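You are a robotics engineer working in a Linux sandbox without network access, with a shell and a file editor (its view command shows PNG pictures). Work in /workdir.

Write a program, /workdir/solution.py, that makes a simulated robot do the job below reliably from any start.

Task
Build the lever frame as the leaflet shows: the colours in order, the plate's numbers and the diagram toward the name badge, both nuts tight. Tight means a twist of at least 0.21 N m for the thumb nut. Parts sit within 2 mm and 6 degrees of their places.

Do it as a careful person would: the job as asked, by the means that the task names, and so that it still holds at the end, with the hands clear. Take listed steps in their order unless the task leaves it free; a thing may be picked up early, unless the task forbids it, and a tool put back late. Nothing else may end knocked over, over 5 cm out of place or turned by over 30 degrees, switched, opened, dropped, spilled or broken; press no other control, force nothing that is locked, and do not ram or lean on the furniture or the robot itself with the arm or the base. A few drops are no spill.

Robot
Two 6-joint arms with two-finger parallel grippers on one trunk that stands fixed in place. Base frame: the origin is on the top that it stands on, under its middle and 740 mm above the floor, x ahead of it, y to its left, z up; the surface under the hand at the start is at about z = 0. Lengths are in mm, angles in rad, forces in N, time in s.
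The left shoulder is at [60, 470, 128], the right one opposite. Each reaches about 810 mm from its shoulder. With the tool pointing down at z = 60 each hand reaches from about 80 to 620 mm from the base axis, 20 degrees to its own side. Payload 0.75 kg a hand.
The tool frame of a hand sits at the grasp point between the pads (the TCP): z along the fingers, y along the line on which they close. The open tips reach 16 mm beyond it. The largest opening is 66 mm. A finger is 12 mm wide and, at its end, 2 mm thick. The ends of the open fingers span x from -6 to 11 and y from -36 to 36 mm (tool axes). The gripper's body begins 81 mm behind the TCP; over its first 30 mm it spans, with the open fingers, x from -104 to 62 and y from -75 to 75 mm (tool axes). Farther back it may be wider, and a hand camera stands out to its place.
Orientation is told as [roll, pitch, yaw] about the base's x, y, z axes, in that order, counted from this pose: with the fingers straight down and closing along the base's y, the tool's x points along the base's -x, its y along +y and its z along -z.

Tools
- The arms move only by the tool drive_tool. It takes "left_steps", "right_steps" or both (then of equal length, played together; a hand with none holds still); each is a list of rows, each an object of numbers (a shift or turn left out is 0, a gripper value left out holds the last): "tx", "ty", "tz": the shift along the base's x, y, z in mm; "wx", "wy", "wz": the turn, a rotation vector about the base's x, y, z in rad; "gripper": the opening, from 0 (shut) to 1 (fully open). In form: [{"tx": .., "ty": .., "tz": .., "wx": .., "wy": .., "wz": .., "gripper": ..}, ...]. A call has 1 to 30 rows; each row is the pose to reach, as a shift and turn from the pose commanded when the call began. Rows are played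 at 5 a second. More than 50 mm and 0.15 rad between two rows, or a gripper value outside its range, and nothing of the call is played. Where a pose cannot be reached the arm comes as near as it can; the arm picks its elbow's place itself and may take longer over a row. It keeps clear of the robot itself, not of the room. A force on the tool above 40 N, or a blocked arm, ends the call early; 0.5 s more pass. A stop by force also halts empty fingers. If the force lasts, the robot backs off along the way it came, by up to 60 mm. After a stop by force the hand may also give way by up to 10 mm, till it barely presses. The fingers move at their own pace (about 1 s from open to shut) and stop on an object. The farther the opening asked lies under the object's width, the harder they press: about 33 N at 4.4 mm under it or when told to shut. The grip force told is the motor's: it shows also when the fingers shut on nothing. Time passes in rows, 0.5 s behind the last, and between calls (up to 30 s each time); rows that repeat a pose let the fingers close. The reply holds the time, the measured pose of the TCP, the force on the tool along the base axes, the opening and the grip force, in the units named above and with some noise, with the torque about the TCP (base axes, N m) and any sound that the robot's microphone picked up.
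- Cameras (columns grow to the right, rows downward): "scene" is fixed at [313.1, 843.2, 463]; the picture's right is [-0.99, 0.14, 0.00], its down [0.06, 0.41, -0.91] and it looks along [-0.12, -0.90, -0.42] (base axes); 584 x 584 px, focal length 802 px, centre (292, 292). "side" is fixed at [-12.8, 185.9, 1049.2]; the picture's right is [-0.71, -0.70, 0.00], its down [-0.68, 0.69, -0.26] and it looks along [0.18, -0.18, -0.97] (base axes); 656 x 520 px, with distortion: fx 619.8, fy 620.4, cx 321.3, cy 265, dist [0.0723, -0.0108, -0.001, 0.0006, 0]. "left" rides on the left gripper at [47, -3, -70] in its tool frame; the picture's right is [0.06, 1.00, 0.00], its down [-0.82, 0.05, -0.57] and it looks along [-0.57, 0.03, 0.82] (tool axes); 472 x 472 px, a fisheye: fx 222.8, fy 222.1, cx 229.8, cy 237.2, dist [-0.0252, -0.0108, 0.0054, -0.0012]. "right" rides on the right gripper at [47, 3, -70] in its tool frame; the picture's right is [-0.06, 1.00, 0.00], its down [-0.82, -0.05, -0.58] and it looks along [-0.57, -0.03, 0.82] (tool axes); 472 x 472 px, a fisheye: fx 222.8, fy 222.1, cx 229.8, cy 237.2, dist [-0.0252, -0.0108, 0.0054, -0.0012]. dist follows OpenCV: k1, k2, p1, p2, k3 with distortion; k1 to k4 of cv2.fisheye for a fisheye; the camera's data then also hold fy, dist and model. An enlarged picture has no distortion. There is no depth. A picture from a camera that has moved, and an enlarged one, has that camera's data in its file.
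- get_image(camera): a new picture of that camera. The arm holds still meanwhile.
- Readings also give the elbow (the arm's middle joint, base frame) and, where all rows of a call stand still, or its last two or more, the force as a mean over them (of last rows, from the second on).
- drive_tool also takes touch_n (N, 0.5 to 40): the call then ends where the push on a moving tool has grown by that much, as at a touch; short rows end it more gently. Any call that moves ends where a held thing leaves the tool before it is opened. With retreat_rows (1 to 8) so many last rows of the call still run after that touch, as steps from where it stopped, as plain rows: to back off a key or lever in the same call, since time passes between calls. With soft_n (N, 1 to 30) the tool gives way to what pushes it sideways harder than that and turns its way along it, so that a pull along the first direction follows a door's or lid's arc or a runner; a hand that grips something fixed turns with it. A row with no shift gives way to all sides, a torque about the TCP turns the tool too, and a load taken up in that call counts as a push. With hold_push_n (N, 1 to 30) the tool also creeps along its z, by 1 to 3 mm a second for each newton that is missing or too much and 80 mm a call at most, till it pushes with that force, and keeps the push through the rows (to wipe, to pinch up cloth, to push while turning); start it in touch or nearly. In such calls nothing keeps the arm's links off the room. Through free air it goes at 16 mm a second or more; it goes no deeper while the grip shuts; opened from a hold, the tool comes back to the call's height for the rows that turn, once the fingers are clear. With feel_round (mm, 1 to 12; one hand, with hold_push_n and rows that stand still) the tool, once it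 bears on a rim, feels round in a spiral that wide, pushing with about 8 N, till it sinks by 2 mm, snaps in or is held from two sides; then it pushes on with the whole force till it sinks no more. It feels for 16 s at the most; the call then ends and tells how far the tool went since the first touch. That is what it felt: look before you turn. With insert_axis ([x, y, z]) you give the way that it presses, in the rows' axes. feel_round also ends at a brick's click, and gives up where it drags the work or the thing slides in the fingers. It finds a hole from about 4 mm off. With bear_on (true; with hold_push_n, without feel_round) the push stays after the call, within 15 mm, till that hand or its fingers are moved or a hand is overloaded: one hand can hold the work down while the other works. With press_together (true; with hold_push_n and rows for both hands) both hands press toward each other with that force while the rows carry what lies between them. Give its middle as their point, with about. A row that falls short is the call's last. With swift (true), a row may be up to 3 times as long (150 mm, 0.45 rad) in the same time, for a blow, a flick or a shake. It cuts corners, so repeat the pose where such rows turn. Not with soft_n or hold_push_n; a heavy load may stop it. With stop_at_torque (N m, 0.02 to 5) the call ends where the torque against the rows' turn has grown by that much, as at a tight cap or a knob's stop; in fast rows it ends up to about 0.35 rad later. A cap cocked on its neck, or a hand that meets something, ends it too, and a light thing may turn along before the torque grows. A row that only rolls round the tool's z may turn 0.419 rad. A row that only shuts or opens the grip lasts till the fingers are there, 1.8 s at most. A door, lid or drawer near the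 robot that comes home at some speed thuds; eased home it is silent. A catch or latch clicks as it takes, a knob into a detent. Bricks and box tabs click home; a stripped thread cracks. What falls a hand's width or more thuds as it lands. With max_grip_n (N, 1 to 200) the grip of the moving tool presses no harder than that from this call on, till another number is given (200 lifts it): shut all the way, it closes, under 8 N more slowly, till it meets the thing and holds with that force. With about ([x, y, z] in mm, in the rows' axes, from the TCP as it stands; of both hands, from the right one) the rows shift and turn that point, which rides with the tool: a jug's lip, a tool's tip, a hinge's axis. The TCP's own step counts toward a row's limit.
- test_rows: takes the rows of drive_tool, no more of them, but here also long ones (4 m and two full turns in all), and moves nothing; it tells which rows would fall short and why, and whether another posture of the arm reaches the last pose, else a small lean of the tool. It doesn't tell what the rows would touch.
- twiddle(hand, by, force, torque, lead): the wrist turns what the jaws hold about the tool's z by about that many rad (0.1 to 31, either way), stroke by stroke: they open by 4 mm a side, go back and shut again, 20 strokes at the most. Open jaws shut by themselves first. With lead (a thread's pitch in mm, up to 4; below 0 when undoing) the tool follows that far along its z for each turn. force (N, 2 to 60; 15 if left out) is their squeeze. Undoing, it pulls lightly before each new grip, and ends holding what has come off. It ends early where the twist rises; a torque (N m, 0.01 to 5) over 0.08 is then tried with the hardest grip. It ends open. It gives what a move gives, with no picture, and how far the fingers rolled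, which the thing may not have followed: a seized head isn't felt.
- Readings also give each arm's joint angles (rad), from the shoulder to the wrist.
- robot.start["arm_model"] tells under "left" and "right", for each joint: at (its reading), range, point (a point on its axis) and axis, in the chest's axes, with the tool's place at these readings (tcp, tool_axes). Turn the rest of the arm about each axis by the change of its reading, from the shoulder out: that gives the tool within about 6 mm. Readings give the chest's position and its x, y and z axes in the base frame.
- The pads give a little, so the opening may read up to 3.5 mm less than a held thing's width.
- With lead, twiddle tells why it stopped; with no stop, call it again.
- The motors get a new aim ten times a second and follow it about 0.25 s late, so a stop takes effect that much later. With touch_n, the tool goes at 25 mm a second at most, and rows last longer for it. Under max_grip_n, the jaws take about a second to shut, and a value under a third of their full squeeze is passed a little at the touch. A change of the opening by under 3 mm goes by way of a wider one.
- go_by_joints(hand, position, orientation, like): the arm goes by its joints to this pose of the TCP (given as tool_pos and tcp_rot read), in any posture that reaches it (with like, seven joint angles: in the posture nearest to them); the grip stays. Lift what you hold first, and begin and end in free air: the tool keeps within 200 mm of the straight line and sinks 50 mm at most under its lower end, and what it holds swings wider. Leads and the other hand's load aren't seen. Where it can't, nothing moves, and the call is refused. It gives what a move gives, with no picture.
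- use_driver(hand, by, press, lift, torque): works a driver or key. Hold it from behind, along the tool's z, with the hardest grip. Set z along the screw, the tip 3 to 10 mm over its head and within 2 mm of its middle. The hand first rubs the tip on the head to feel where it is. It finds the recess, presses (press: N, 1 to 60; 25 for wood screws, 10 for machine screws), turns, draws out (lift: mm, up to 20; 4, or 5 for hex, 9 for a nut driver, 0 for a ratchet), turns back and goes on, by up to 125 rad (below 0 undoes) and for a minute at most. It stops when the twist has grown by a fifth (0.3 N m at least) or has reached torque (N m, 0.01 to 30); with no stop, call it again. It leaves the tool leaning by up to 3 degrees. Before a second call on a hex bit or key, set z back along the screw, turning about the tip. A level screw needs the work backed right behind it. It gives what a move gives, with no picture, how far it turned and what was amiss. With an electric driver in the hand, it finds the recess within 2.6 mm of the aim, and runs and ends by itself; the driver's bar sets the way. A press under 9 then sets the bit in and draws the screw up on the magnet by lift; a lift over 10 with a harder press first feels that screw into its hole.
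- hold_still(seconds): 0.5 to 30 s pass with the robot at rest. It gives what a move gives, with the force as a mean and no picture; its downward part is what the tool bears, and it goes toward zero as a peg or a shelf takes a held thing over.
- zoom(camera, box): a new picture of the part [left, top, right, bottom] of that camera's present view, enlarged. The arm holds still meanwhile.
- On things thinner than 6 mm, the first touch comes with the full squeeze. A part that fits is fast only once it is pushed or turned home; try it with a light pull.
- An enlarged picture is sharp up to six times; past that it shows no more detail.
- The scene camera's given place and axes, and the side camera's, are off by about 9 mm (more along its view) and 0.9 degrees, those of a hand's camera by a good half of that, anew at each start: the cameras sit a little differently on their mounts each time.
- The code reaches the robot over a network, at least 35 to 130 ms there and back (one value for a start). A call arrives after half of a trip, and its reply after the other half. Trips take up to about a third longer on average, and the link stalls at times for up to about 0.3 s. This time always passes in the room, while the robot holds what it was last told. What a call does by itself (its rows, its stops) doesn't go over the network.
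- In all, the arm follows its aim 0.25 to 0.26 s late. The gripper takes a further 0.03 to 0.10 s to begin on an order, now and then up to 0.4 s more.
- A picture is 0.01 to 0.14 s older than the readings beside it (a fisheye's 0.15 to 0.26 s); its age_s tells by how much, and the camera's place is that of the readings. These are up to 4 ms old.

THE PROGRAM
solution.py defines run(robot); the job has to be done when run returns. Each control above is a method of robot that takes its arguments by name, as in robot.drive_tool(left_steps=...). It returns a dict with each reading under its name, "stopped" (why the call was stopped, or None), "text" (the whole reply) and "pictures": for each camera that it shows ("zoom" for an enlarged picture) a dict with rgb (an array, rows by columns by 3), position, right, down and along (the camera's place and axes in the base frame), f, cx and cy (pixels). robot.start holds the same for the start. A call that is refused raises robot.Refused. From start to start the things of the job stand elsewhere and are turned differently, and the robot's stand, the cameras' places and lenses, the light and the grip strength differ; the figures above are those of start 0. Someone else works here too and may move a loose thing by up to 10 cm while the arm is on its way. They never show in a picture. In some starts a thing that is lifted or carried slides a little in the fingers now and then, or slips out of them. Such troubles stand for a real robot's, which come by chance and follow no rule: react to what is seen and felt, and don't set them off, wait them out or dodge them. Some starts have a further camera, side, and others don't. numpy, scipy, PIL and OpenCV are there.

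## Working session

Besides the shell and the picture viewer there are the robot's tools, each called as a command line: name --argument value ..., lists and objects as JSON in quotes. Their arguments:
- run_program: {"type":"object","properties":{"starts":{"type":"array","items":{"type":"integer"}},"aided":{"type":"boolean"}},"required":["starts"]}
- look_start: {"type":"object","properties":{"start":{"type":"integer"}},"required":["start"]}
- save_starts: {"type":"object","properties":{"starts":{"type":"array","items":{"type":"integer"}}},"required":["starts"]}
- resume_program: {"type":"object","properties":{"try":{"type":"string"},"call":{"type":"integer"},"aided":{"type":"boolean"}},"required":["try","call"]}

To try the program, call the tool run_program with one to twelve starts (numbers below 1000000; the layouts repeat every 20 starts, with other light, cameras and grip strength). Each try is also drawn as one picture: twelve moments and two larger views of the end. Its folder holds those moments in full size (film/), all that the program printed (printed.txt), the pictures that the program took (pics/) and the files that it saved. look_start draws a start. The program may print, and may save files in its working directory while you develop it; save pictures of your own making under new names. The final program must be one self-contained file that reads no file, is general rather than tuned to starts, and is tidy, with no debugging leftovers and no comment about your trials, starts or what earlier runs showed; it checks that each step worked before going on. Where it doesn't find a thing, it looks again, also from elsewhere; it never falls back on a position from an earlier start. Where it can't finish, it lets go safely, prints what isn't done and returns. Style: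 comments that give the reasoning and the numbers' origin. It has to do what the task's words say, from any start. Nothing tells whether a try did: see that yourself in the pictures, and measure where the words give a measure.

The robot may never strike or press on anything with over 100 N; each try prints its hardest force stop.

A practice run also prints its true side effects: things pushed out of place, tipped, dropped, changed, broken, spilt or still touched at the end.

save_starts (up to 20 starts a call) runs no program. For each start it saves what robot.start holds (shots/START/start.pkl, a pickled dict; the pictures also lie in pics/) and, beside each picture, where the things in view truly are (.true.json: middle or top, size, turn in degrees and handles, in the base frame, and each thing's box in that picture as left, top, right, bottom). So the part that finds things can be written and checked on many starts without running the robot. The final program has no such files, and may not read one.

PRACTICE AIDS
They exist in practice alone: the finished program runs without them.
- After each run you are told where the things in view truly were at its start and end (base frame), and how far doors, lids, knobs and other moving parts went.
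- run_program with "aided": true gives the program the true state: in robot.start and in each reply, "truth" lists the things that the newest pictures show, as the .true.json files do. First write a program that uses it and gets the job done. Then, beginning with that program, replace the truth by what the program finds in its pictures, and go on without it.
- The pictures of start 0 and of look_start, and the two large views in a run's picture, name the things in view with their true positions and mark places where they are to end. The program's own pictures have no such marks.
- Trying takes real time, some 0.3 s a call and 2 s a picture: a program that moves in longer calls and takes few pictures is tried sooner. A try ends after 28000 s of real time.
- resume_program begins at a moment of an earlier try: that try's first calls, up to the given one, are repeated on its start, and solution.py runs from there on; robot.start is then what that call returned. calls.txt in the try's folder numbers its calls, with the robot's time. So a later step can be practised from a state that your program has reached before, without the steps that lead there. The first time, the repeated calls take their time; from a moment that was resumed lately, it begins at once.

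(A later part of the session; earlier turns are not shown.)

```bash
cd /workdir && cat src/p4_bench.py src/p5_watch.py
```

```text
# ----------------------------------------------------------------------------------------------
# The bench: where the things are, and the ways between them
# ----------------------------------------------------------------------------------------------

QUARTER = np.pi / 2


class Part:
    def __init__(self, name, shape, place):
        self.name, self.shape = name, shape
        self.carrier, self.local = None, place  # the hand or base it goes with, and its pose there
        self.fell = False                       # if so, it may lie any way round
        self.width = 0.0                        # the fingers' gap when they took it
        self.fitted = False                     # its step is done

    @property
    def pose(self):
        return self.carrier.pose @ self.local if self.carrier else self.local

    @pose.setter
    def pose(self, place):
        self.local = inverse(self.carrier.pose) @ place if self.carrier else place

    def goes_with(self, carrier):
        place, self.carrier = self.pose, carrier
        self.pose = place


def heights(shape, place):
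    return apply(place, shape.hull)[:, 2]


def headroom(tool):
    """How far the hand's body is over the table. Beyond the bare strip in front of the robot, only
    the fingers may go down among the boards' pegs and rims, which are 14 mm high."""
    hull = hand_shape(WIDEST).hull
    body = apply(tool, hull[hull[:, 2] < -40])
    return (body[:, 2] - 14 * (body[:, 0] > 160)).min()


class Bench:
    def __init__(self, robot):
        self.robot = robot
        self.arms = self.left, self.right = Arm(robot, "left"), Arm(robot, "right")
        self.known = []                         # the parts that have been seen, and not missed since

    def other(self, arm):
        return self.right if arm is self.left else self.left

    def load(self, arm):
        return next((part for part in self.known if part.carrier is arm), None)

    def blockers(self, but=None):
        solids = [part.shape.solids_at(part.pose) for part in self.known if part is not but]
        return np.concatenate([NOTHING] + solids)

    def clearances(self, arm, tool, gap, but=(), swings=(0,)):
        """How far the hand at this pose, and what it holds, stay from each thing but these.

        swings: the angles by which the load is taken to swing about the line between the pads."""
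        bodies, load = [(hand_shape(round(gap)), tool)], self.load(arm)
        for swing in swings if load else ():
            swung = stepped(tool, np.array([0, 0, 0, 0, swing, 0]), (PAD_X, 0, TIPS - 3))
            bodies.append((load.shape, swung @ load.local))
        others = [(part.shape, part.pose) for part in self.known if part not in (load, *but)]
        others += [(LEAFLET, np.eye(4)), (TRUNK, np.eye(4))]
        others += [(hand_shape(WIDEST), hand.read) for hand in self.arms if hand not in (arm, *but)]
        gaps = [clearance(*body, *other) for body in bodies for other in others]
        return np.array(gaps + [headroom(tool)] + [heights(*body).min() for body in bodies[1:]])

    def room(self, arm, tool, gap, but=()):
        return self.clearances(arm, tool, gap, but).min()

    def in_the_clear(self, arm, tool, gap):
        """This pose, raised if need be till the hand and its load are out from among the levers."""
        above = (raised(tool, height) for height in range(0, 150, 10))
        return next((place for place in above if self.room(arm, place, gap) > 7), tool)

    def way(self, arm, target, gap, margin, swings=(0,)):
        """The corners of the shortest way there that keeps margin off all things, if there is one."""
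        start = arm.pose
        clearances = functools.partial(self.clearances, arm, gap=gap, swings=swings)
        ends = [(end[:3, 3], clearances(end)) for end in (start, target)]

        @functools.cache
        def passes(i, j):
            poses, k = line(spots[i], spots[j], 5, 0.04), 0
            while k < len(poses):
                # Near its ends the way cannot be freer than they are.
                need = np.min([room - 3 + 0.1 * np.linalg.norm(poses[k][:3, 3] - end)
                               for end, room in ends], 0).clip(max=margin)
                spare = (clearances(poses[k]) - need).min()
                if spare < 0:
                    return False
                k += 1 + int(spare / 10)
            return all(arm.posture(place, 0.04) is not None for place in poses[5:-1:6])

        # Ways lead over things, or along the free strip between the work and the robot.
        aside = 130 if arm is self.left else -130
        spots = [start, target]
        upright = [hand_at(*end[:3, 3], roll_of(end)) for end in spots if end[2, 2] > -0.94]
        for end in spots + upright:
            rises = [0] + [z - end[2, 3] for z in range(80, 290, 34) if z > end[2, 3] + 10]
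            ahead = 45 if end[0, 3] < 175 else max(-80, 150 - end[0, 3])
            shifts = itertools.product((0, ahead), (0, aside), rises)
            spots += [pose(shift) @ end for shift in shifts if any(shift)]
        places = np.array([spot[:3, 3] for spot in spots])
        costs = np.linalg.norm(places[:, None] - places, axis=2) + 60      # corners take time too
        reaches = functools.cache(lambda i: i < 2 or arm.reaches(spots[i]))
        while True:
            before = dijkstra(costs, indices=0, return_predecessors=True)[1]
            if before[1] < 0:
                return None
            way = [1]
            while way[0]:
                way.insert(0, before[way[0]])
            for i, j in zip(way, way[1:]):
                if not reaches(j):
                    costs[:, j] = np.inf
                    break
                if not passes(i, j):
                    costs[i, j] = np.inf
                    break
            else:
                return [spots[i] for i in way[1:]]

    def travel(self, arm, target, grip=None):
        """At full pace the hand strays up to 10 mm from its line; in a narrow gap it goes slowly.

        The long plate gets room to swing in the fingers as well, where that can be had."""
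        load, choices = self.load(arm), [(35, 15), (12, 6), (8, 1)]
        if load and load.shape is PLATE:
            choices.insert(0, (35, 15, (-0.22, 0, 0.22)))
        for pace, *margins in choices:
            way = self.way(arm, target, max(arm.gap, grip or 0), *margins)
            if way:
                say('   way', margins[0] + len(margins) - 1, len(way))
                return arm.move(*way, pace=pace, grip=grip, rest=2)
        raise Trouble(f"the {arm.side} hand finds no free way")

    def park(self, arm):
        """High over the board on its own side, the hand is out of the other one's way."""
        place = hand_at(290, 310 if arm is self.left else -310, 225)
        if np.linalg.norm(difference(place, arm.pose)[:3]) > 40:
            self.travel(arm, place)

    def back_off(self, arm):
        """Straight up is the way out of every socket and stud, and over whatever has fallen."""
        here = arm.pose
        upright = hand_at(*here[:3, 3], np.clip(roll_of(here), -2, 2))
        for tool, rise in itertools.product((here, upright), np.arange(205 - here[2, 3], 10, -20)):
            if arm.reaches(raised(tool, rise)):
                return arm.move(raised(tool, rise), pace=10)

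# ----------------------------------------------------------------------------------------------
# Finding the parts, and keeping an eye on them
# ----------------------------------------------------------------------------------------------

# The leaflet's levers 1 to 6, and their paint's red, green and blue as a share of the table's.
PAINTS = {"yellow": (1.03, 0.85, 0.19), "red": (0.80, 0.25, 0.22), "blue": (0.33, 0.43, 0.70),
          "black": (0.30, 0.30, 0.32), "brown": (0.58, 0.40, 0.27), "white": (0.95, 0.96, 0.97)}
# Steel, brass and green paint: the ranges of their shades' red less green and blue less green.
TINTS = {PILLAR: ((-0.12, 0.13), (-0.16, 0.2)), NUT: ((0.05, 0.5), (-1.7, -0.5)),
         PLATE: ((-0.42, -0.06), (-0.2, 0.1)), DIAGRAM: ((-9, 9), (-9, 9))}
# How a fallen part may lie: its tilt in degrees, and the height of its lowest point. 10 mm will do
# for the table, a board or the base's slab; the others are the pillars', studs' and levers' tops.
LIES = {LEVER: [(0, 10), (25, 10), (65, 5), (90, 10), (115, 5)],
        PILLAR: [(0, 10), (45, 10), (90, 10), (90, 32)],
        NUT: [(0, 10), (45, 10), (90, 10), (135, 10), (180, 10), (0, 60), (180, 60)],
        PLATE: [(0, 10), (20, 10), (55, 10), (90, 10), (160, 10), (180, 10), (0, 60), (20, 60), (0, 139)],
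        DIAGRAM: [(0, 10), (45, 10), (90, 10)]}
# Where a hand looks from: mm from the middle of what it looks at, and its yaw. The fingers hide a
# third of the view, and another third each time.
LOOKOUTS = [(25, 0, 0), (-30, 0, 0), (0, 45, -1.1), (0, -45, 1.1), (75, 0, 0)]


def level(place, z):
    return standing(place[0, 3], place[1, 3], z, yaw_of(place))


def at_rest(view, shape, seen, z, within):
    """A pose as seen, less the picture's errors if that leaves it upright, or at height z as well.

    One picture tells the distance worst, so the shape gets to that height along the line of sight."""
    if tilt_of(seen) > min(0.07, 2 / np.abs(shape.hull[:, :2]).max()):
        return seen
    middle = apply(seen, shape.middle)
    sight, rise = middle - view.camera[:3, 3], z - seen[2, 3]
    if abs(rise) < within:
        middle = middle + sight * rise / min(sight[2], -0.5 * np.linalg.norm(sight))
    return standing(*middle, yaw_of(seen)) @ pose(-shape.middle)


def surroundings(points, place, margin=8):
    """A box round a part's points. Enlarged more than this, rounded edges are too broad to find."""
    low, high = points.min(0), points.max(0)
    x, y = ((min(low[i], -16) - margin, max(high[i], 16) + margin) for i in (0, 1))
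    return corners(place, x, y, (low[2], high[2]))


def size_of(shape):
    return np.ptp(shape.hull, axis=0).max() / 2


def doubt(shape, sideways, height, tilt):
    """The spread for a fit. Its ends being off tells a shape's yaw; a pillar shows no yaw at all."""
    yaw = {PILLAR: 0.001, NUT: 0.12}.get(shape, 0.4 * sideways / np.abs(shape.hull[:, :2]).max())
    return np.array([sideways, sideways, height, tilt, tilt, yaw])


def unlike(part, shades):
    """How far these shades (see View) are from a part's own colour; under 1 they can be it."""
    if part.shape is LEVER:
        paint = np.log(np.add(PAINTS[part.name.split()[0]], 0.06))
        hue, off = paint - paint.mean(), shades - paint
        # Cameras and light make a paint more or less vivid, and shadows change its brightness more
        # than its hue. The two nearest paints are 0.47 apart.
        off = off - np.clip(off @ hue / (hue @ hue), -0.2, 0.3)[..., None] * hue
        return np.linalg.norm(off - 0.7 * off.mean(-1, keepdims=True), axis=-1) / 0.23
    low, high = np.transpose(TINTS[part.shape])
    return (np.abs(2 * (shades[..., ::2] - shades[..., 1:2]) - low - high) / (high - low)).max(-1)


def shade_at(view, spots, blockers):
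    """The median shade of those of the spots that show; NaN if they are few."""
    solids, pixels = np.concatenate([blockers, view.blockers]), view.pixels(spots)
    shown = view.shows(spots, pixels) & ~hidden(view.camera[:3, 3], spots, solids)
    columns, rows = pixels[shown].round().astype(int).T
    return np.median(view.shades[rows, columns], 0) if len(rows) >= 12 else np.full(3, np.nan)


def looks_like(view, part, place, blockers):
    """Whether the part's own colour shows there. By its edges, an empty rim could be a pillar."""
    if part.shape is LEVER:                     # its bare handle hides some of the paint
        blockers = np.concatenate([LEVER.solids_at(place)[2:], blockers])
    if part.shape is PLATE:                     # one of the four margins of its slots is of brass
        solids, margins = np.concatenate([PLATE.solids_at(place), blockers]), []
        for y, z in itertools.product((-19, 19), (0, PLATE_TOP)):
            _, green, blue = shade_at(view, apply(place, np.linspace((-90, y, z), (90, y, z))), solids)
            if np.isfinite(green):
                margins.append((green - blue > 0.4) == (y < 0 < z))
        if not margins or not all(margins):
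            return False
    return unlike(part, shade_at(view, apply(place, part.shape.core), blockers)) < 1


def ways_to_lie(shape):
    """Poses in which a shape may come to rest after a fall, with its painted middle over the origin."""
    rests = []
    for tilt, floor in LIES[shape]:
        for side in range(1 if shape in ROUND_SHAPES or tilt % 180 == 0 else 4):
            rest = pose(turn=(0, np.radians(tilt), 0)) @ standing(0, 0, 0, side * QUARTER)
            z = heights(shape, rest)
            if np.ptp(z) < 170:                 # nothing is higher for it to lean on
                rests.append(pose((*-apply(rest, shape.core.mean(0))[:2], floor - z.min())) @ rest)
    return rests


class Watch(Bench):
    def __init__(self, robot):
        super().__init__(robot)
        # Till a part is seen, its pose only says where to begin looking: the base is in front of
        # the robot, the levers' board on the left and the fittings' board on the right.
        left, right = (standing(x, y, BOARD_TOP, -QUARTER) for x, y in ((265, 320), (225, -285)))
        self.base = Part("base", BASE, standing(280, 45, 0, -QUARTER))
        self.levers = [Part(f"{paint} lever", LEVER, left) for paint in PAINTS]
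        self.pillars = [Part("pillar", PILLAR, right) for _ in range(2)]
        self.nuts = [Part("nut", NUT, right) for _ in range(2)]
        self.plate, self.diagram = Part("plate", PLATE, right), Part("diagram", DIAGRAM, right)
        self.parts = self.levers + self.pillars + self.nuts + [self.plate, self.diagram]

    def look(self, arm, points=None):
        view, other = arm.look(points), self.other(arm)
        hand = hand_shape(round(other.gap)).solids_at(other.pose)
        view.blockers = np.concatenate([view.blockers, hand])
        return view

    def base_in(self, view):
        """The base's best fit in a view from above, wherever it stands within 110 mm."""
        yaws = yaw_of(self.base.pose) + np.radians(np.arange(-30, 31, 5))
        rests = [standing(0, 0, z) for z in (-12, 12)]      # an arm not yet calibrated errs as much
        guesses = distinct(Search(view, BASE, NOTHING).anywhere(rests, yaws, self.base.pose[:2, 3], 110), BASE, 4)
        for spread in ([6, 6, 12, 0.06, 0.06, 0.03], [2, 2, 3, 0.01, 0.01, 0.005]):
            fits = [fit([view], BASE, guess, spread, starts=2) for guess in guesses or [self.base.pose]]
            best = max(fits, key=lambda seen: seen.count)
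            guesses = [best.pose @ pose((x, 0, 0)) for x in range(-60, 61, 30)]     # the sockets look alike
        return best

    def survey(self):
        """Calibrates both arms on the base, which each of them looks at from four sides or more."""
< truncated lines 292-329 >
....array([x, y]) for x in (170, 350) for y in range(-400, 401, 160)]
        elsewhere.sort(key=lambda spot: np.linalg.norm(spot - middle))
        tours = [(middle, lookout) for lookout in LOOKOUTS] + [(spot, LOOKOUTS[0]) for spot in elsewhere]
        for spot, (x, y, yaw) in tours:
            tool = hand_at(max(spot[0] + x, 190), spot[1] + y, 205, yaw)
            for arm in self.arms[::1 if spot[1] > 0 else -1]:
                if not self.load(arm) and arm.reaches(tool):
                    self.park(self.other(arm))
                    if self.room(arm, tool, WIDEST) > 10:
                        self.travel(arm, tool, WIDEST)
                        yield arm, spot
                        break

    def vacant(self, shape, place):
        """Whether a shape could be there: not in the room of a known thing, and not in mid-air."""
        on_base = np.abs(apply(inverse(self.base.pose) @ place, shape.hull))[:, :2] < BASE.hull.max(0)[:2]
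        if heights(shape, place).min() > PLATE_REST + 8 and not on_base.all(1).any():
            return False
        core = apply(place, 0.8 * shape.hull + 0.2 * shape.middle)
        solids = np.concatenate([self.blockers(), LEAFLET.solids, TRUNK.solids])
        return (solids[..., :3] @ core.T + solids[..., 3:] < 0).all(1).any(0).mean() < 0.1

    def which(self, view, parts, place, fallen=False):
        """The one of these parts, all of one shape, that this pose in the view can be."""
        parts = [part for part in parts if part not in self.known]
        if parts and (fallen or parts[0].shape is LEVER):
            blockers = self.blockers()
            parts = [part for part in parts if looks_like(view, part, place, blockers)]
        return parts[0] if parts and self.vacant(parts[0].shape, place) else None

    def guesses(self, view, middle, parts, fallen):
        """Likely poses in a whole view of these parts, all of one shape."""
        shape, blockers = parts[0].shape, np.concatenate([self.blockers(), LEAFLET.solids])
        step = 5 if shape in (PLATE, DIAGRAM) else 10
        if fallen:
            search = Search(view, shape, blockers, np.min([unlike(part, view.shades) for part in parts], 0))
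            places = search.anywhere(ways_to_lie(shape), np.radians(np.arange(0, 360, step)), middle, 175)
            places = distinct(places, shape, 30) + [part.pose for part in parts]
            places = [place for _, place in sorted(map(search.any_way, places), key=lambda pair: pair[0])]
        else:
            rests = [standing(0, 0, PLATE_REST if shape is PLATE else BOARD_TOP)]
            places = Search(view, shape, blockers).anywhere(rests, np.radians(np.arange(-130, -49, step)), middle, 175)
        return distinct(places, shape, 8 + 2 * len(parts), lambda place: self.which(view, parts, place, fallen))

    def spot(self, arm, view, middle, parts, fallen):
        """Poses of these parts, all of one shape, that are guessed in the whole view and borne out
        by an enlarged one; the best come first."""
        shape, blockers = parts[0].shape, self.blockers()
        spread = doubt(shape, 3, 3, min(0.1, 6 / size_of(shape)) if fallen else 0.005)
        fits = [fit([view], shape, guess, spread, blockers, shape.middle, starts=2)
                for guess in self.guesses(view, middle, parts, fallen)]
        tried, proved = [], []
        for guess in sorted(fits, key=lambda guess: -guess.score):
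            if (guess.support > 0.45 and len(tried) < len(parts) + (4 if fallen else 2)
                    and all(apart(guess.pose, other, shape) for other in tried)
                    and self.which(view, parts, guess.pose, fallen)):
                tried.append(guess.pose)
                close = self.look(arm, surroundings(shape.hull, guess.pose))
                seen = fit([close], shape, guess.pose, spread * [0.6, 0.6, 1, 1, 1, 1], blockers, shape.middle)
                say('   spot', parts[0].name.split()[-1], int(fallen), round(guess.support, 2), round(guess.count), '->', round(seen.support, 2), round(seen.weakest, 2), round(seen.count), np.round(xyzw(seen.pose)))
                # Along the rim of a board or of a sheet, a shape's edges fit one way only.
                if seen.weakest > 0.42 and seen.count > 30:
                    proved.append(seen)
        return [seen.pose for seen in sorted(proved, key=lambda seen: -seen.support)]

    def examine(self, shape, place):
        """One picture tells badly how high a fallen part lies, how it leans and which way round it
        is; four from different sides tell it well. Returns its pose, or None if they don't show it."""
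        pivot, blockers = shape.middle, self.blockers()
        views = [self.look(arm, surroundings(shape.hull, place, max(14, 45 - size_of(shape))))
                 for arm, _ in itertools.islice(self.lookouts(apply(place, pivot)[:2]), 4)]
        spread, best = doubt(shape, 5, 5, min(0.13, 8 / size_of(shape))), Fit(place)
        turned = pose((0, 0, 2 * pivot[2]), (np.pi, 0, 0)) if shape is NUT else standing(0, 0, 0, np.pi)
        for turn, share in ((np.eye(4), 1), (turned, 1), (np.eye(4), 0.5), (turned, 0.5)):
            joint = fit(views, shape, best.pose @ turn, share * spread, blockers, pivot).pose
            # The camera's poses are half a mm off each, so the edges are counted view by view.
            each = [fit([view], shape, joint, doubt(shape, 0.6, 0.6, 0.004), blockers, pivot, starts=1)
                    for view in views]
            seen = Fit(joint, sum(one.shown for one in each), sum(one.count for one in each))
            say('     examine', round(seen.support, 2), round(seen.score), np.round(xyzw(seen.pose)), round(np.degrees(tilt_of(seen.pose))))
            if seen.score > best.score and heights(shape, seen.pose).min() > -3.5:
                best = seen
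        return at_rest(views[0], shape, best.pose, 0, 0) if best.support > 0.6 else None

    def note(self, view, parts, place):
        part = self.which(view, parts, place)
        if part:
            say('FOUND', part.name, np.round(xyzw(place), 1))
            part.carrier, part.pose, part.fell = None, place, False
            self.known.append(part)

    def find(self, parts, others=()):
        """Looks till these parts are found, and five times for the others, which may lie hidden."""
        missing = [part for part in dict.fromkeys([*parts, *others]) if part not in self.known]
        if not missing:
            return
        for k, (arm, middle) in enumerate(self.lookouts(missing[0].pose[:2, 3])):
            view, doubtful = self.look(arm), []
            # The big shapes go first, since they hide others. A part that is not known to have
            # fallen gets two looks as an upright one, before any way of lying counts.
            for fallen, shape in itertools.product((False, True), (DIAGRAM, PLATE, LEVER, PILLAR, NUT)):
                alike = [part for part in missing if part.shape is shape and part not in self.known
                         and (part.fell == fallen or fallen and k >= 2)]
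                for place in self.spot(arm, view, middle, alike, fallen) if alike else []:
                    if fallen:
                        doubtful.append((alike, place))
                    else:
                        z = PLATE_REST if shape is PLATE else BOARD_TOP
                        self.note(view, alike, at_rest(view, shape, place, z, 12))
            for alike, place in doubtful[:4]:
                place = self.examine(alike[0].shape, place) if self.which(view, alike, place) else None
                if place is not None:
                    self.note(view, alike, place)
            missing = [part for part in missing
                       if part not in self.known and (part in parts or k < 4)]
            if not missing:
                return
        raise Lost("not found: " + ", ".join(part.name for part in missing))

    def find_base(self):
        for arm, _ in self.lookouts(self.base.pose[:2, 3]):
            seen = self.base_in(self.look(arm))
            say('BASE', round(seen.support, 2), np.round(xyzw(seen.pose), 1))
            if seen.support > 0.6:
                self.base.pose = level(seen.pose, 0)
                return self.known.append(self.base)
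        raise Lost("not found: base")

    def forget(self, part, fell=False):
        part.goes_with(None)
        part.fell, part.fitted = fell or tilt_of(part.pose) > 0.1, False
        self.known.remove(part)

    def miss(self, part, why):
        self.forget(part)
        raise Trouble(f"the {part.name} {why}")

    def refit(self, views, part, guess, spread, pivot=(0, 0, 0), floor=0):
        """A part's fit near guess, or five times as far off if it fits clearly better there.

        The rounded edges' highlights look like the part farther away, so it must stay over floor."""
        blockers = self.blockers(part)
        seen = fit(views, part.shape, guess, spread, blockers, pivot)
        if seen.support < 0.85:
            farther = fit(views, part.shape, guess, 5 * np.array(spread), blockers, pivot)
            lowest = heights(part.shape, farther.pose).min()
            if farther.support > seen.support + 0.08 and lowest > floor - 4:
                say('   wide', round(seen.support, 2), round(farther.support, 2))
                return farther
        return seen

    def glance(self, arm, part):
        """A close look at a part that nothing holds. Notes where it is, and returns the fit."""
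        close = self.look(arm, surroundings(part.shape.hull, part.pose))
        spread = doubt(part.shape, 2, 1.5, 0.003 if tilt_of(part.pose) < 0.01 else 0.015)
        seen = self.refit([close], part, part.pose, spread)
        say('check', part.name, round(seen.support, 2), np.round(xyzw(inverse(part.pose) @ seen.pose), 1))
        if seen.support > 0.55:
            # From above, the height of a tall thing is seen badly, and hardly matters.
            within = {LEVER: 4.5, DIAGRAM: 9}.get(part.shape, 2.5)
            part.pose = at_rest(close, part.shape, seen.pose, part.pose[2, 3], within)
        return seen

    def locate_base(self, views, near):
        """Notes where the base is; the fit is to be best near this point."""
        pivot = apply(inverse(self.base.pose), near) * [1, 1, 0]
        seen = self.refit(views, self.base, level(self.base.pose, 0),
                          [1.5, 1.5, 1, 0.003, 0.003, 0.006], pivot)
        say('   base', round(seen.support, 2), round(seen.shown), np.round(xyzw(inverse(self.base.pose) @ seen.pose), 1))
        if seen.shown < 40:                     # the plate can hide nearly all of it
            return
        if seen.support < 0.45:
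            self.miss(self.base, "is not where it was")
        self.base.pose = seen.pose

    def sight(self, arm, mark=None, eye=None):
        """Notes how the held part sits in the fingers, and where the base is if mark is a point of it.

        eye: the hand that looks, if it is the other one."""
        part, eye = self.load(arm), eye or arm
        # The part can slide on the pads and swing about the line between them, but hardly otherwise.
        across = np.abs(part.local[1, :3]) > 0.7
        spread = np.r_[np.where(across, 0.4, 1.0), np.where(across, 0.03, 0.007)]
        if part.shape in ROUND_SHAPES:
            spread[5] = doubt(part.shape, 1, 1, 1)[5]
        pads = apply(inverse(part.local), (PAD_X, 0, TIPS - 3))
        hull = part.shape.hull
        for margin in (8, 35):
            points = surroundings(hull[hull[:, 2] < 40] if eye is arm else hull, part.pose, margin)
            if mark is not None:
                points = np.vstack([points, corners(self.base.pose @ pose(mark), *[span(8)] * 3)])
            close = self.look(eye, points)
            seen = self.refit([close], part, part.pose, spread * (1 + (eye is not arm)), pads)
            say('sight', part.name, round(seen.support, 2), np.round(xyzw(inverse(part.pose) @ seen.pose), 1), arm.gap)
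            if seen.support > 0.5:
                part.pose = seen.pose
                if mark is not None:
                    self.locate_base([close, self.look(eye)], part.pose[:3, 3])
                return
        part.fell = True
        raise Trouble(f"the {part.name} is not seen in the fingers")

    def height(self, part, place=None):
        """How high the highest point of a part's foot is on the base."""
        foot = part.shape.hull * [1, 1, 0]
        return apply(inverse(self.base.pose) @ (part.pose if place is None else place), foot)[:, 2].max()

    def confirm(self, eye, part, seat, within):
        """Looks whether a part that was let go sits at seat on the base. Returns how much higher it is."""
        close = self.look(eye, surroundings(part.shape.hull, self.base.pose @ seat))
        self.locate_base([close, self.look(eye)], part.pose[:3, 3])
        place, spread = self.base.pose @ seat, doubt(part.shape, 0.5, 2, 0)
        spread[3:5] = np.minimum(1 / np.abs(part.shape.hull[:, 1::-1]).max(0), 0.02)
        seen = self.refit([close], part, place, spread, floor=place[2, 3])
        off = apply(inverse(place), seen.pose[:3, 3])
        say('CONFIRM', part.name, round(seen.support, 2), np.round(xyzw(inverse(place) @ seen.pose), 1), round(self.height(part, seen.pose) - seat[2, 3], 1))
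        if seen.support < 0.5:
            self.miss(part, "is not seen in its place")
        if self.height(part, seen.pose) > seat[2, 3] + within or np.linalg.norm(off[:2]) > 3:
            part.pose = seen.pose
            raise Trouble(f"the {part.name} does not sit in its place")
        part.carrier, part.local = self.base, seat
        return off[2]

    def threaded(self, plate):
        """Whether some of the levers stand in the plate's slots."""
        place = inverse(self.base.pose) @ plate.pose
        return (np.hypot(place[0, 3], place[1, 3] - ROW_Y) < 12 and abs(yaw_of(place)) < 0.1
                and PLATE_Z - 5 < heights(PLATE, place).min() < HANDLE_TOP - 3)

    def check_levers(self):
        """Till the plate holds them, a blow can tip fitted levers over in their sockets."""
        fitted = [lever for lever in self.levers if lever.fitted and not self.threaded(self.plate)]
        middle = apply(self.base.pose, (0, ROW_Y, 0))
        for arm, _ in itertools.islice(self.lookouts(middle[:2]), bool(fitted)):
            self.locate_base([self.look(arm)], middle)
            for lever in fitted:
                close = self.look(arm, surroundings(LEVER.hull, lever.pose))
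                seen = fit([close], LEVER, lever.pose, doubt(LEVER, 1.5, 1.5, 0.01), self.blockers(lever))
                say('STANDS', lever.name, round(seen.support, 2), round(seen.shown))
                if seen.shown > 30 and seen.support < 0.5:
                    self.forget(lever, fell=True)
        knocked = [lever.name for lever in fitted if not lever.fitted]
        if knocked:
            raise Trouble("knocked out of place: " + ", ".join(knocked))
```

```bash
cd /workdir && sed -n 128,175p src/p5_watch.py
```

```text
        rests = [standing(0, 0, z) for z in (-12, 12)]      # an arm not yet calibrated errs as much
        guesses = distinct(Search(view, BASE, NOTHING).anywhere(rests, yaws, self.base.pose[:2, 3], 110), BASE, 4)
        for spread in ([6, 6, 12, 0.06, 0.06, 0.03], [2, 2, 3, 0.01, 0.01, 0.005]):
            fits = [fit([view], BASE, guess, spread, starts=2) for guess in guesses or [self.base.pose]]
            best = max(fits, key=lambda seen: seen.count)
            guesses = [best.pose @ pose((x, 0, 0)) for x in range(-60, 61, 30)]     # the sockets look alike
        return best

    def survey(self):
        """Calibrates both arms on the base, which each of them looks at from four sides or more."""
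        fingers, sightings = [], []
        for arm in self.arms:
            self.park(arm)
            shape = fingers_shape(arm.gap)
            shape.solids = NOTHING
            view = View(arm.look().lens, arm.told_mount)
            seen = fit([view], shape, np.eye(4), [5, 4, 7, 0.008, 0.008, 0.008])
            seen.pose = inverse(arm.told_mount) @ seen.pose
            arm.mount = inverse(seen.pose)
            fingers.append(seen)
        for arm, side in zip(self.arms, (1, -1)):
            own = []
            for x, y, z, yaw in ((300, 130, 210, 0), (270, 70, 150, -1.57), (290, 0, 150, 0),
                                 (220, 40, 180, 0.79), (240, 90, 200, -0.6), (310, 30, 200, 0.4)):
                if len(own) < 4:
                    arm.move(hand_at(x, 20 + side * y, z, side * yaw), rest=2)
                    view = arm.look()
                    seen = self.base_in(view)
                    seen.pose = inverse(view.camera) @ seen.pose
                    if seen.support > 0.7:
                        own.append((arm, arm.joints, seen))
            self.park(arm)
            if len(own) < 3:
                raise Trouble(f"the {arm.side} hand does not see the base")
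            sightings += own
        self.base.pose, misfits = calibrate(self.arms, fingers, sightings)
        say('survey', np.round(misfits.max(), 1), [round(float(f.support), 2) for f in fingers + [s[2] for s in sightings]], np.round(xyzw(self.base.pose), 1))
        if misfits.max() > 6:                   # a false sighting; true ones stay within 3 sigmas
            del sightings[misfits.argmax()]
            self.base.pose, misfits = calibrate(self.arms, fingers, sightings)
        if misfits.max() > 6:
            raise Trouble("the views of the base disagree")
        self.known.append(self.base)

    def lookouts(self, middle):
        """Takes an empty hand to one place after another over this spot, and then all over the
        table, and yields it and the middle of what it sees. At 205 mm it passes over everything."""
        elsewhere = [np.array([x, y]) for x in (170, 350) for y in range(-400, 401, 160)]
```

```bash
cd /workdir && cat src/p6_handle.py
```

```text
# ----------------------------------------------------------------------------------------------
# Taking a part, however it has come to lie, and getting over mishaps
# ----------------------------------------------------------------------------------------------

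TWELVE = np.arange(12) * np.pi / 6
# The hold for fitting a shape: the tool's pose in its axes, and its width between the fingers.
HOLDS = {
    LEVER: (hand_at(0, PAD_X - 2, 97, QUARTER), 6),
    PILLAR: (hand_at(PAD_X, 0, TIPS + 12), 18),
    # Off its middle, so that the camera comes down beyond the last lever.
    PLATE: (hand_at(55, 0, TIPS - 6, np.pi), 50),
    NUT: (hand_at(PAD_X, 0, TIPS + 2.5), 29),
    # It hangs from its middle; the hand leans, or the wrist would not reach as far as the groove.
    DIAGRAM: (pose((15, 0, DIAGRAM_TOP - 4), (0, 0.5, 0)) @ hand_at(0, 0, 0, np.pi), 5)}
# Where else the fingertips can take a shape: a point of it, and each yaw with the width there.
PINCHES = {
    LEVER: ((0, -2, 55), [(0, 11), (QUARTER, 6), (np.pi, 11), (-QUARTER, 6)]),
    PILLAR: ((0, 0, 22), [(yaw, 18) for yaw in TWELVE]),
    PLATE: ((0, 0, 3), [(0, 50), (np.pi, 50)]),
    NUT: ((0, 0, 9), [(yaw, 29) for yaw in TWELVE]),
    DIAGRAM: ((0, 0, DIAGRAM_TOP - 15), [(0, 5), (np.pi, 5)])}
# How a part that cannot be stood up at once is laid on the table.
TOPPLED = {LEVER: [pose((-17 * s, 0, 8.9), (0, s * QUARTER, 0)) for s in (1, -1)]
           + [pose((0, 17 * s, 21.8), (s * QUARTER, 0, 0)) for s in (1, -1)],
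           PILLAR: [pose((-17, 0, 8.95), (0, QUARTER, 0))],
           NUT: [pose((-9, 0, 14.5), (0, QUARTER, 0)), pose((0, 0, NUT_TOP), (np.pi, 0, 0))]}
# Spots on the bare strip of table between the robot and the work; both hands reach the first ones.
SPARE_SPOTS = [(165, 15), (150, -50), (150, 80), (135, 150), (135, -100), (110, 210), (110, -170),
               (110, 280), (110, -250), (95, 100), (95, -70)]


def holds(shape):
    tool, width = HOLDS[shape]
    return [(standing(0, 0, 0, yaw) @ tool, width) for yaw in (TWELVE if shape in ROUND_SHAPES else [0])]


def pinches(shape, leans):
    """Makeshift holds, with the hand at these leans and the tips 5 mm beyond the point."""
    point, sides = PINCHES[shape]
    tool = hand_at(PAD_X, 0, TIPS - 5)
    # Fingers that come from the side of a lever's foot take it higher up, so as to miss its block.
    higher = 40 * (shape is LEVER) * np.maximum(np.abs(leans) - QUARTER, 0)
    return [(standing(*point, yaw) @ pose((0, 0, z), (0, lean, 0)) @ tool, width)
            for yaw, width in sides for lean, z in zip(leans, higher)]


@functools.cache
def grasps_by_rank(shape):
    """First the holds for fitting. Then those that can stand the part on the table: at 0.8 rad the
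    hand leans as much on taking a lying part as on standing it up. Last, those that only move it,
    or lay a nut that is upside down on its side without the hand's cameras meeting the table."""
    standing_up = [pinch for pinch in pinches(shape, (0.1, -0.1, 0.35, -0.35, 0.8, -0.8, 0.92, -0.92))
                   if headroom(pose((-200, 0, 0)) @ pinch[0]) > 2]
    others = pinches(shape, (1.25, -1.25, QUARTER, -QUARTER, 1.95, -1.95, 2.22, 2.35, -2.35, -2.48))
    return holds(shape), standing_up, others


def sinking(shape, place, tool, width):
    """How deep the fingertips would go into the table or board that a shape lies on, if it does."""
    floor = heights(shape, place).min()
    tips = corners(tool, span(5, PAD_X), span(width / 2), [TIPS])
    return floor - tips[:, 2].min() if floor < PLATE_REST - 6 else -np.inf


class Handling(Watch):
    def worth(self, arm, tool, gap, part, least):
        """How handy this pose of the hand is; -inf if it leans too far or has less room than least."""
        if tool[2, 2] > -0.55 or abs(tool[2, 1]) > 0.4:
            return -np.inf
        room = self.room(arm, tool, gap, (part, self.other(arm)))       # that one will step aside
        if room <= least:
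            return -np.inf
        return min(room, 12) - 3 * abs(roll_of(tool)) - 8 * tool[2, 2] - 30 * abs(tool[2, 1])

    def choose(self, arm, part, place, grasps, least=-3):
        """The handiest of these grasps of a part at place, with its width and the fingers' opening."""
        for spare in (22, 10):                  # between two levers there is room for 10 mm only
            options = []
            for grasp, width in grasps:
                tool, opening = place @ grasp, min(width + spare, WIDEST)
                tool = raised(tool, max(0, sinking(part.shape, place, tool, width)))
                options.append((self.worth(arm, tool, opening, part, least), tool, width, opening))
            for worth, tool, width, opening in sorted(options, key=lambda option: -option[0]):
                if worth > -np.inf and arm.reaches(tool) and arm.reaches(raised(tool, 50)):
                    return inverse(place) @ tool, width, opening
        return None

    def take(self, arm, part, ranks=3):
        """Picks a part up with the best grasp there is, with this hand if it can, and returns which."""
        places = [part.pose]
        if part.shape is PILLAR and tilt_of(part.pose) > 1:             # its two ends are alike
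            places.append(part.pose @ pose((0, 0, PILLAR_TOP), (np.pi, 0, 0)))
        for rank, grasps in enumerate(grasps_by_rank(part.shape)[:ranks]):
            # A hand that is only to hand the plate on takes it by its middle, where it balances.
            hands = [arm] if rank == 0 and part.shape is PLATE else [arm, self.other(arm)]
            for hand, place in itertools.product(hands, places):
                choice = self.choose(hand, part, place, grasps)
                if choice:
                    part.pose = place
                    self.grasp(hand, part, *choice)
                    here = hand.pose
                    hand.move(raised(here, 16), pace=6, rest=0)     # gently off its peg or rim
                    hand.move(self.in_the_clear(hand, raised(here, 32), hand.gap), pace=20)
                    return hand
        return None

    def grasp(self, arm, part, grasp, width, opening):
        self.park(self.other(arm))
        over = heights(part.shape, part.pose).max() - apply(part.pose @ grasp, (0, 0, TIPS))[2]
        self.travel(arm, self.in_the_clear(arm, raised(part.pose @ grasp, over + 18), opening), opening)
        if self.glance(arm, part).support <= 0.55:
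            self.miss(part, "is not where it was")
        tool = part.pose @ grasp
        # Tips that may meet what the part lies on take aim above it, and go down gently.
        gently = tilt_of(part.pose) > 0.02 or sinking(part.shape, part.pose, tool, width) > -2
        aim = raised(tool, 6 * gently)
        arm.move(raised(tool, arm.pose[2, 3] - tool[2, 3]), aim, pace=12)
        arm.settle(aim, 0.9)
        if gently:
            arm.move(tool, touching=True, pace=2)
            arm.settle(tool, 1.5, height=12, turn=0.1, tries=2)
        arm.grip(0)
        say('gap', arm.gap, np.round(xyzw(inverse(tool) @ arm.pose), 1))
        if not width - 3.5 < arm.gap < width + 2:           # the pads give by up to 3.5 mm
            self.miss(part, f"is {width} mm wide, but the fingers closed to {arm.gap:.0f} mm")
        part.goes_with(arm)
        part.width = arm.gap
        # The fingers draw the part into their middle.
        part.local[1, 3] -= apply(part.local, apply(grasp, (0, 0, TIPS)))[1]

    def hold(self, arm):
        """The tool's pose in the axes of the part that it holds."""
        part = self.load(arm)
        grasp = inverse(part.local)
        if part.shape in ROUND_SHAPES:          # however a round part is turned, the hand is not
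            grasp = standing(0, 0, 0, -roll_of(grasp)) @ grasp
        return grasp

    def let_go(self, arm, wider, rise):
        self.load(arm).goes_with(None)
        arm.grip(min(arm.gap + wider, WIDEST))
        if rise:
            arm.move(raised(arm.pose, rise), pace=12)

    def spare_place(self, arm, taker, spots):
        """Where to put the held part, upright if it can be, so that taker gets a better hold of it."""
        part = self.load(arm)
        fitting, standing_up, _ = grasps_by_rank(part.shape)
        rests = [(np.eye(4), fitting)]
        rests += [(rest, standing_up) for rest in [np.eye(4)] + TOPPLED.get(part.shape, [])]
        grasp = self.hold(arm)
        for rest, wanted in rests:
            if part.shape in ROUND_SHAPES and abs(rest[2, 2]) < 0.5:    # it lies on any of its sides
                rest = min((rest @ standing(0, 0, 0, yaw) for yaw in TWELVE), key=lambda m: (m @ grasp)[2, 2])
            for spot in spots:
                places = [standing(*spot, 0, yaw) @ rest for yaw in TWELVE]
                options = [(self.worth(arm, raised(place @ grasp, 8), arm.gap + 16, None, 7), place)
                           for place in places]
                for worth, place in sorted(options, key=lambda option: -option[0]):
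                    if worth > -np.inf and arm.reaches(place @ grasp):
                        part.carrier, local = None, part.local
                        fits = not taker or self.choose(taker, part, place, wanted, 4)
                        part.carrier, part.local = arm, local
                        if fits and self.way(arm, raised(place @ grasp, 35), arm.gap, 6):
                            return place
                        if fits:
                            break
        raise Trouble(f"there is no room to put the {part.name} down")

    def set_down(self, arm, taker, spots=SPARE_SPOTS):
        """With no taker the part is only to be got rid of, and goes down by touch instead of by sight."""
        part = self.load(arm)
        self.park(self.other(arm))
        place = self.spare_place(arm, taker, spots)

        def at(z):
            return raised(place, z) @ self.hold(arm)

        self.travel(arm, at(35))
        if taker:
            self.sight(arm)
            arm.move(at(5), pace=12)
            arm.settle(at(5), 2, tries=2)
        for z in [-1.5] if taker else range(27, -2, -4):
            arm.move(at(z), touching=True, pace=2)
            if arm.pose[2, 3] > at(z)[2, 3] + 4:
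                break
        top = heights(part.shape, place).max() - apply(arm.pose, (0, 0, TIPS))[2]
        self.let_go(arm, 16, max(top, 0) + 25)
        part.pose = pose((*(part.pose - place)[:2, 3], 0)) @ place
        if part.fell or tilt_of(place) > 0.1:   # it may have rolled or toppled
            self.forget(part, fell=True)

    def turn_over(self, plate):
        """Pinched lightly at one end, the plate swings in the fingers. So it is lifted, carried
        hanging to the bare strip, and laid down on its other face. Returns whether it could be."""
        def held(end, yaw, swing):
            return standing(124 * end, 0, 2, yaw) @ pose(turn=(0, swing, 0)) @ hand_at(PAD_X, 0, TIPS - 2)

        def free(arm, tool):
            return arm.reaches(tool) and self.room(arm, tool, WIDEST, (plate, self.other(arm))) > 0

        others = [(part.shape, part.pose) for part in self.known if part is not plate] + [(TRUNK, np.eye(4))]
        places = [standing(*spot, 2, yaw) for spot in SPARE_SPOTS for yaw in (-QUARTER, QUARTER)]
        places = [place for place in places if all(clearance(PLATE, place, *other) > 10 for other in others)]
        for place, arm, end, yaw in itertools.product(places, self.arms[::-1], (1, -1), (0, np.pi)):
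            # The hand comes down in an arc round the plate's foot, 260 mm from the pads.
            arc = [place @ pose((260 * end * (np.sin(a) - 1), 0, 260 * np.cos(a))) @ held(end, yaw, 0)
                   for a in np.linspace(0, QUARTER, 16)]
            if all(free(arm, tool) for tool in [raised(arc[0], 25)] + arc[::5]):
                choice = self.choose(arm, plate, plate.pose, [(held(end, yaw, np.pi), 50)])
                if choice and free(arm, raised(plate.pose @ choice[0], 290)):
                    break
        else:
            return False
        self.grasp(arm, plate, *choice)
        try:
            arm.play([arm.aim], 0, squeeze=8)
            arm.move(hand_at(*raised(arm.pose, 290)[:3, 3], roll_of(arm.pose)), pace=12)
            plate.local = inverse(held(end, yaw, end * np.cos(yaw) * QUARTER))
            self.travel(arm, raised(arc[0], 25))
            arm.move(arc[0], pace=6)
            arm.move(*arc, touching=True, pace=15)
            plate.pose = place
        finally:
            self.let_go(arm, 16, 30)
            self.forget(plate, fell=True)
        return True

    def loose_neighbours(self, part, within):
        """The parts near this one that are neither held nor fitted, the nearest first."""
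        def distance(other):
            return clearance(part.shape, part.pose, other.shape, other.pose)

        return sorted((other for other in self.known if other.carrier is None
                       and other not in (part, self.base) and distance(other) < within), key=distance)

    def make_way(self, arm, part):
        """The hand is 160 mm wide, so to get at a part among others it puts the nearest one aside."""
        spots = sorted(SPARE_SPOTS, key=lambda spot: -np.linalg.norm(spot - part.pose[:2, 3]))
        for other in self.loose_neighbours(part, 110):
            hand = other.shape is not PLATE and self.take(arm, other, ranks=1)
            if hand:
                self.set_down(hand, hand, spots)
                if tilt_of(part.pose) > 0.1:    # it may have leaned on that one
                    self.forget(part)
                return
        self.miss(part, "lies where no hand can get at it")

    def fetch(self, arm, part):
        """Gets the part into this hand, in the hold for fitting it. If it lies out of the hand's
        reach, as the left stud's parts do, or has toppled, it goes by way of the table."""
        for _ in range(9):
            if part.carrier is arm:
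                off = difference(self.hold(arm), HOLDS[part.shape][0])
                if np.linalg.norm(off[:3]) < 20 and np.linalg.norm(off[3:]) < 0.2:
                    return self.park(self.other(arm))
            for hand in self.arms:
                if self.load(hand):
                    self.set_down(hand, arm if part.carrier is hand else hand)
            self.find([part])
            upside_down = part.shape is PLATE and tilt_of(part.pose) > 2.5
            if not (self.turn_over(part) if upside_down else self.take(arm, part)):
                self.make_way(arm, part)
            elif upside_down:
                self.check_levers()
        raise Trouble(f"the {arm.side} hand gets no good hold of the {part.name}")

    def free_fingers(self, arm):
        """Notes what has become of the hand's load, and backs the hand off, open if it is empty."""
        arm.note(self.robot.hold_still(seconds=0.5))
        load = self.load(arm)
        if load and arm.gap < 1.5:
            self.forget(load, fell=True)
        elif load and abs(arm.gap - load.width) > 3:
            load.fell = True
        if not self.load(arm) and arm.gap < WIDEST - 10:
            arm.grip(arm.gap + 10)
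        self.back_off(arm)

    def recover(self, part):
        """After a mishap with this part: frees the hands, and looks at what may have moved."""
        for arm in sorted(self.arms, key=lambda arm: not self.load(arm)):
            self.free_fingers(arm)
        if self.base not in self.known:
            self.find_base()
        for arm in self.arms:
            if self.load(arm) and self.load(arm).fell:
                self.set_down(arm, None)
        # What fell may have knocked others over, and the stop for it comes some 130 mm late.
        near = [] if part.carrier else self.loose_neighbours(part, 200 if part.fell else 80)
        for arm, _ in itertools.islice(self.lookouts(part.pose[:2, 3]), bool(near)):
            for other in near:
                if 0 < self.glance(arm, other).support <= 0.4:
                    self.forget(other, part.fell)
        self.find([part], self.parts)
        self.check_levers()
```

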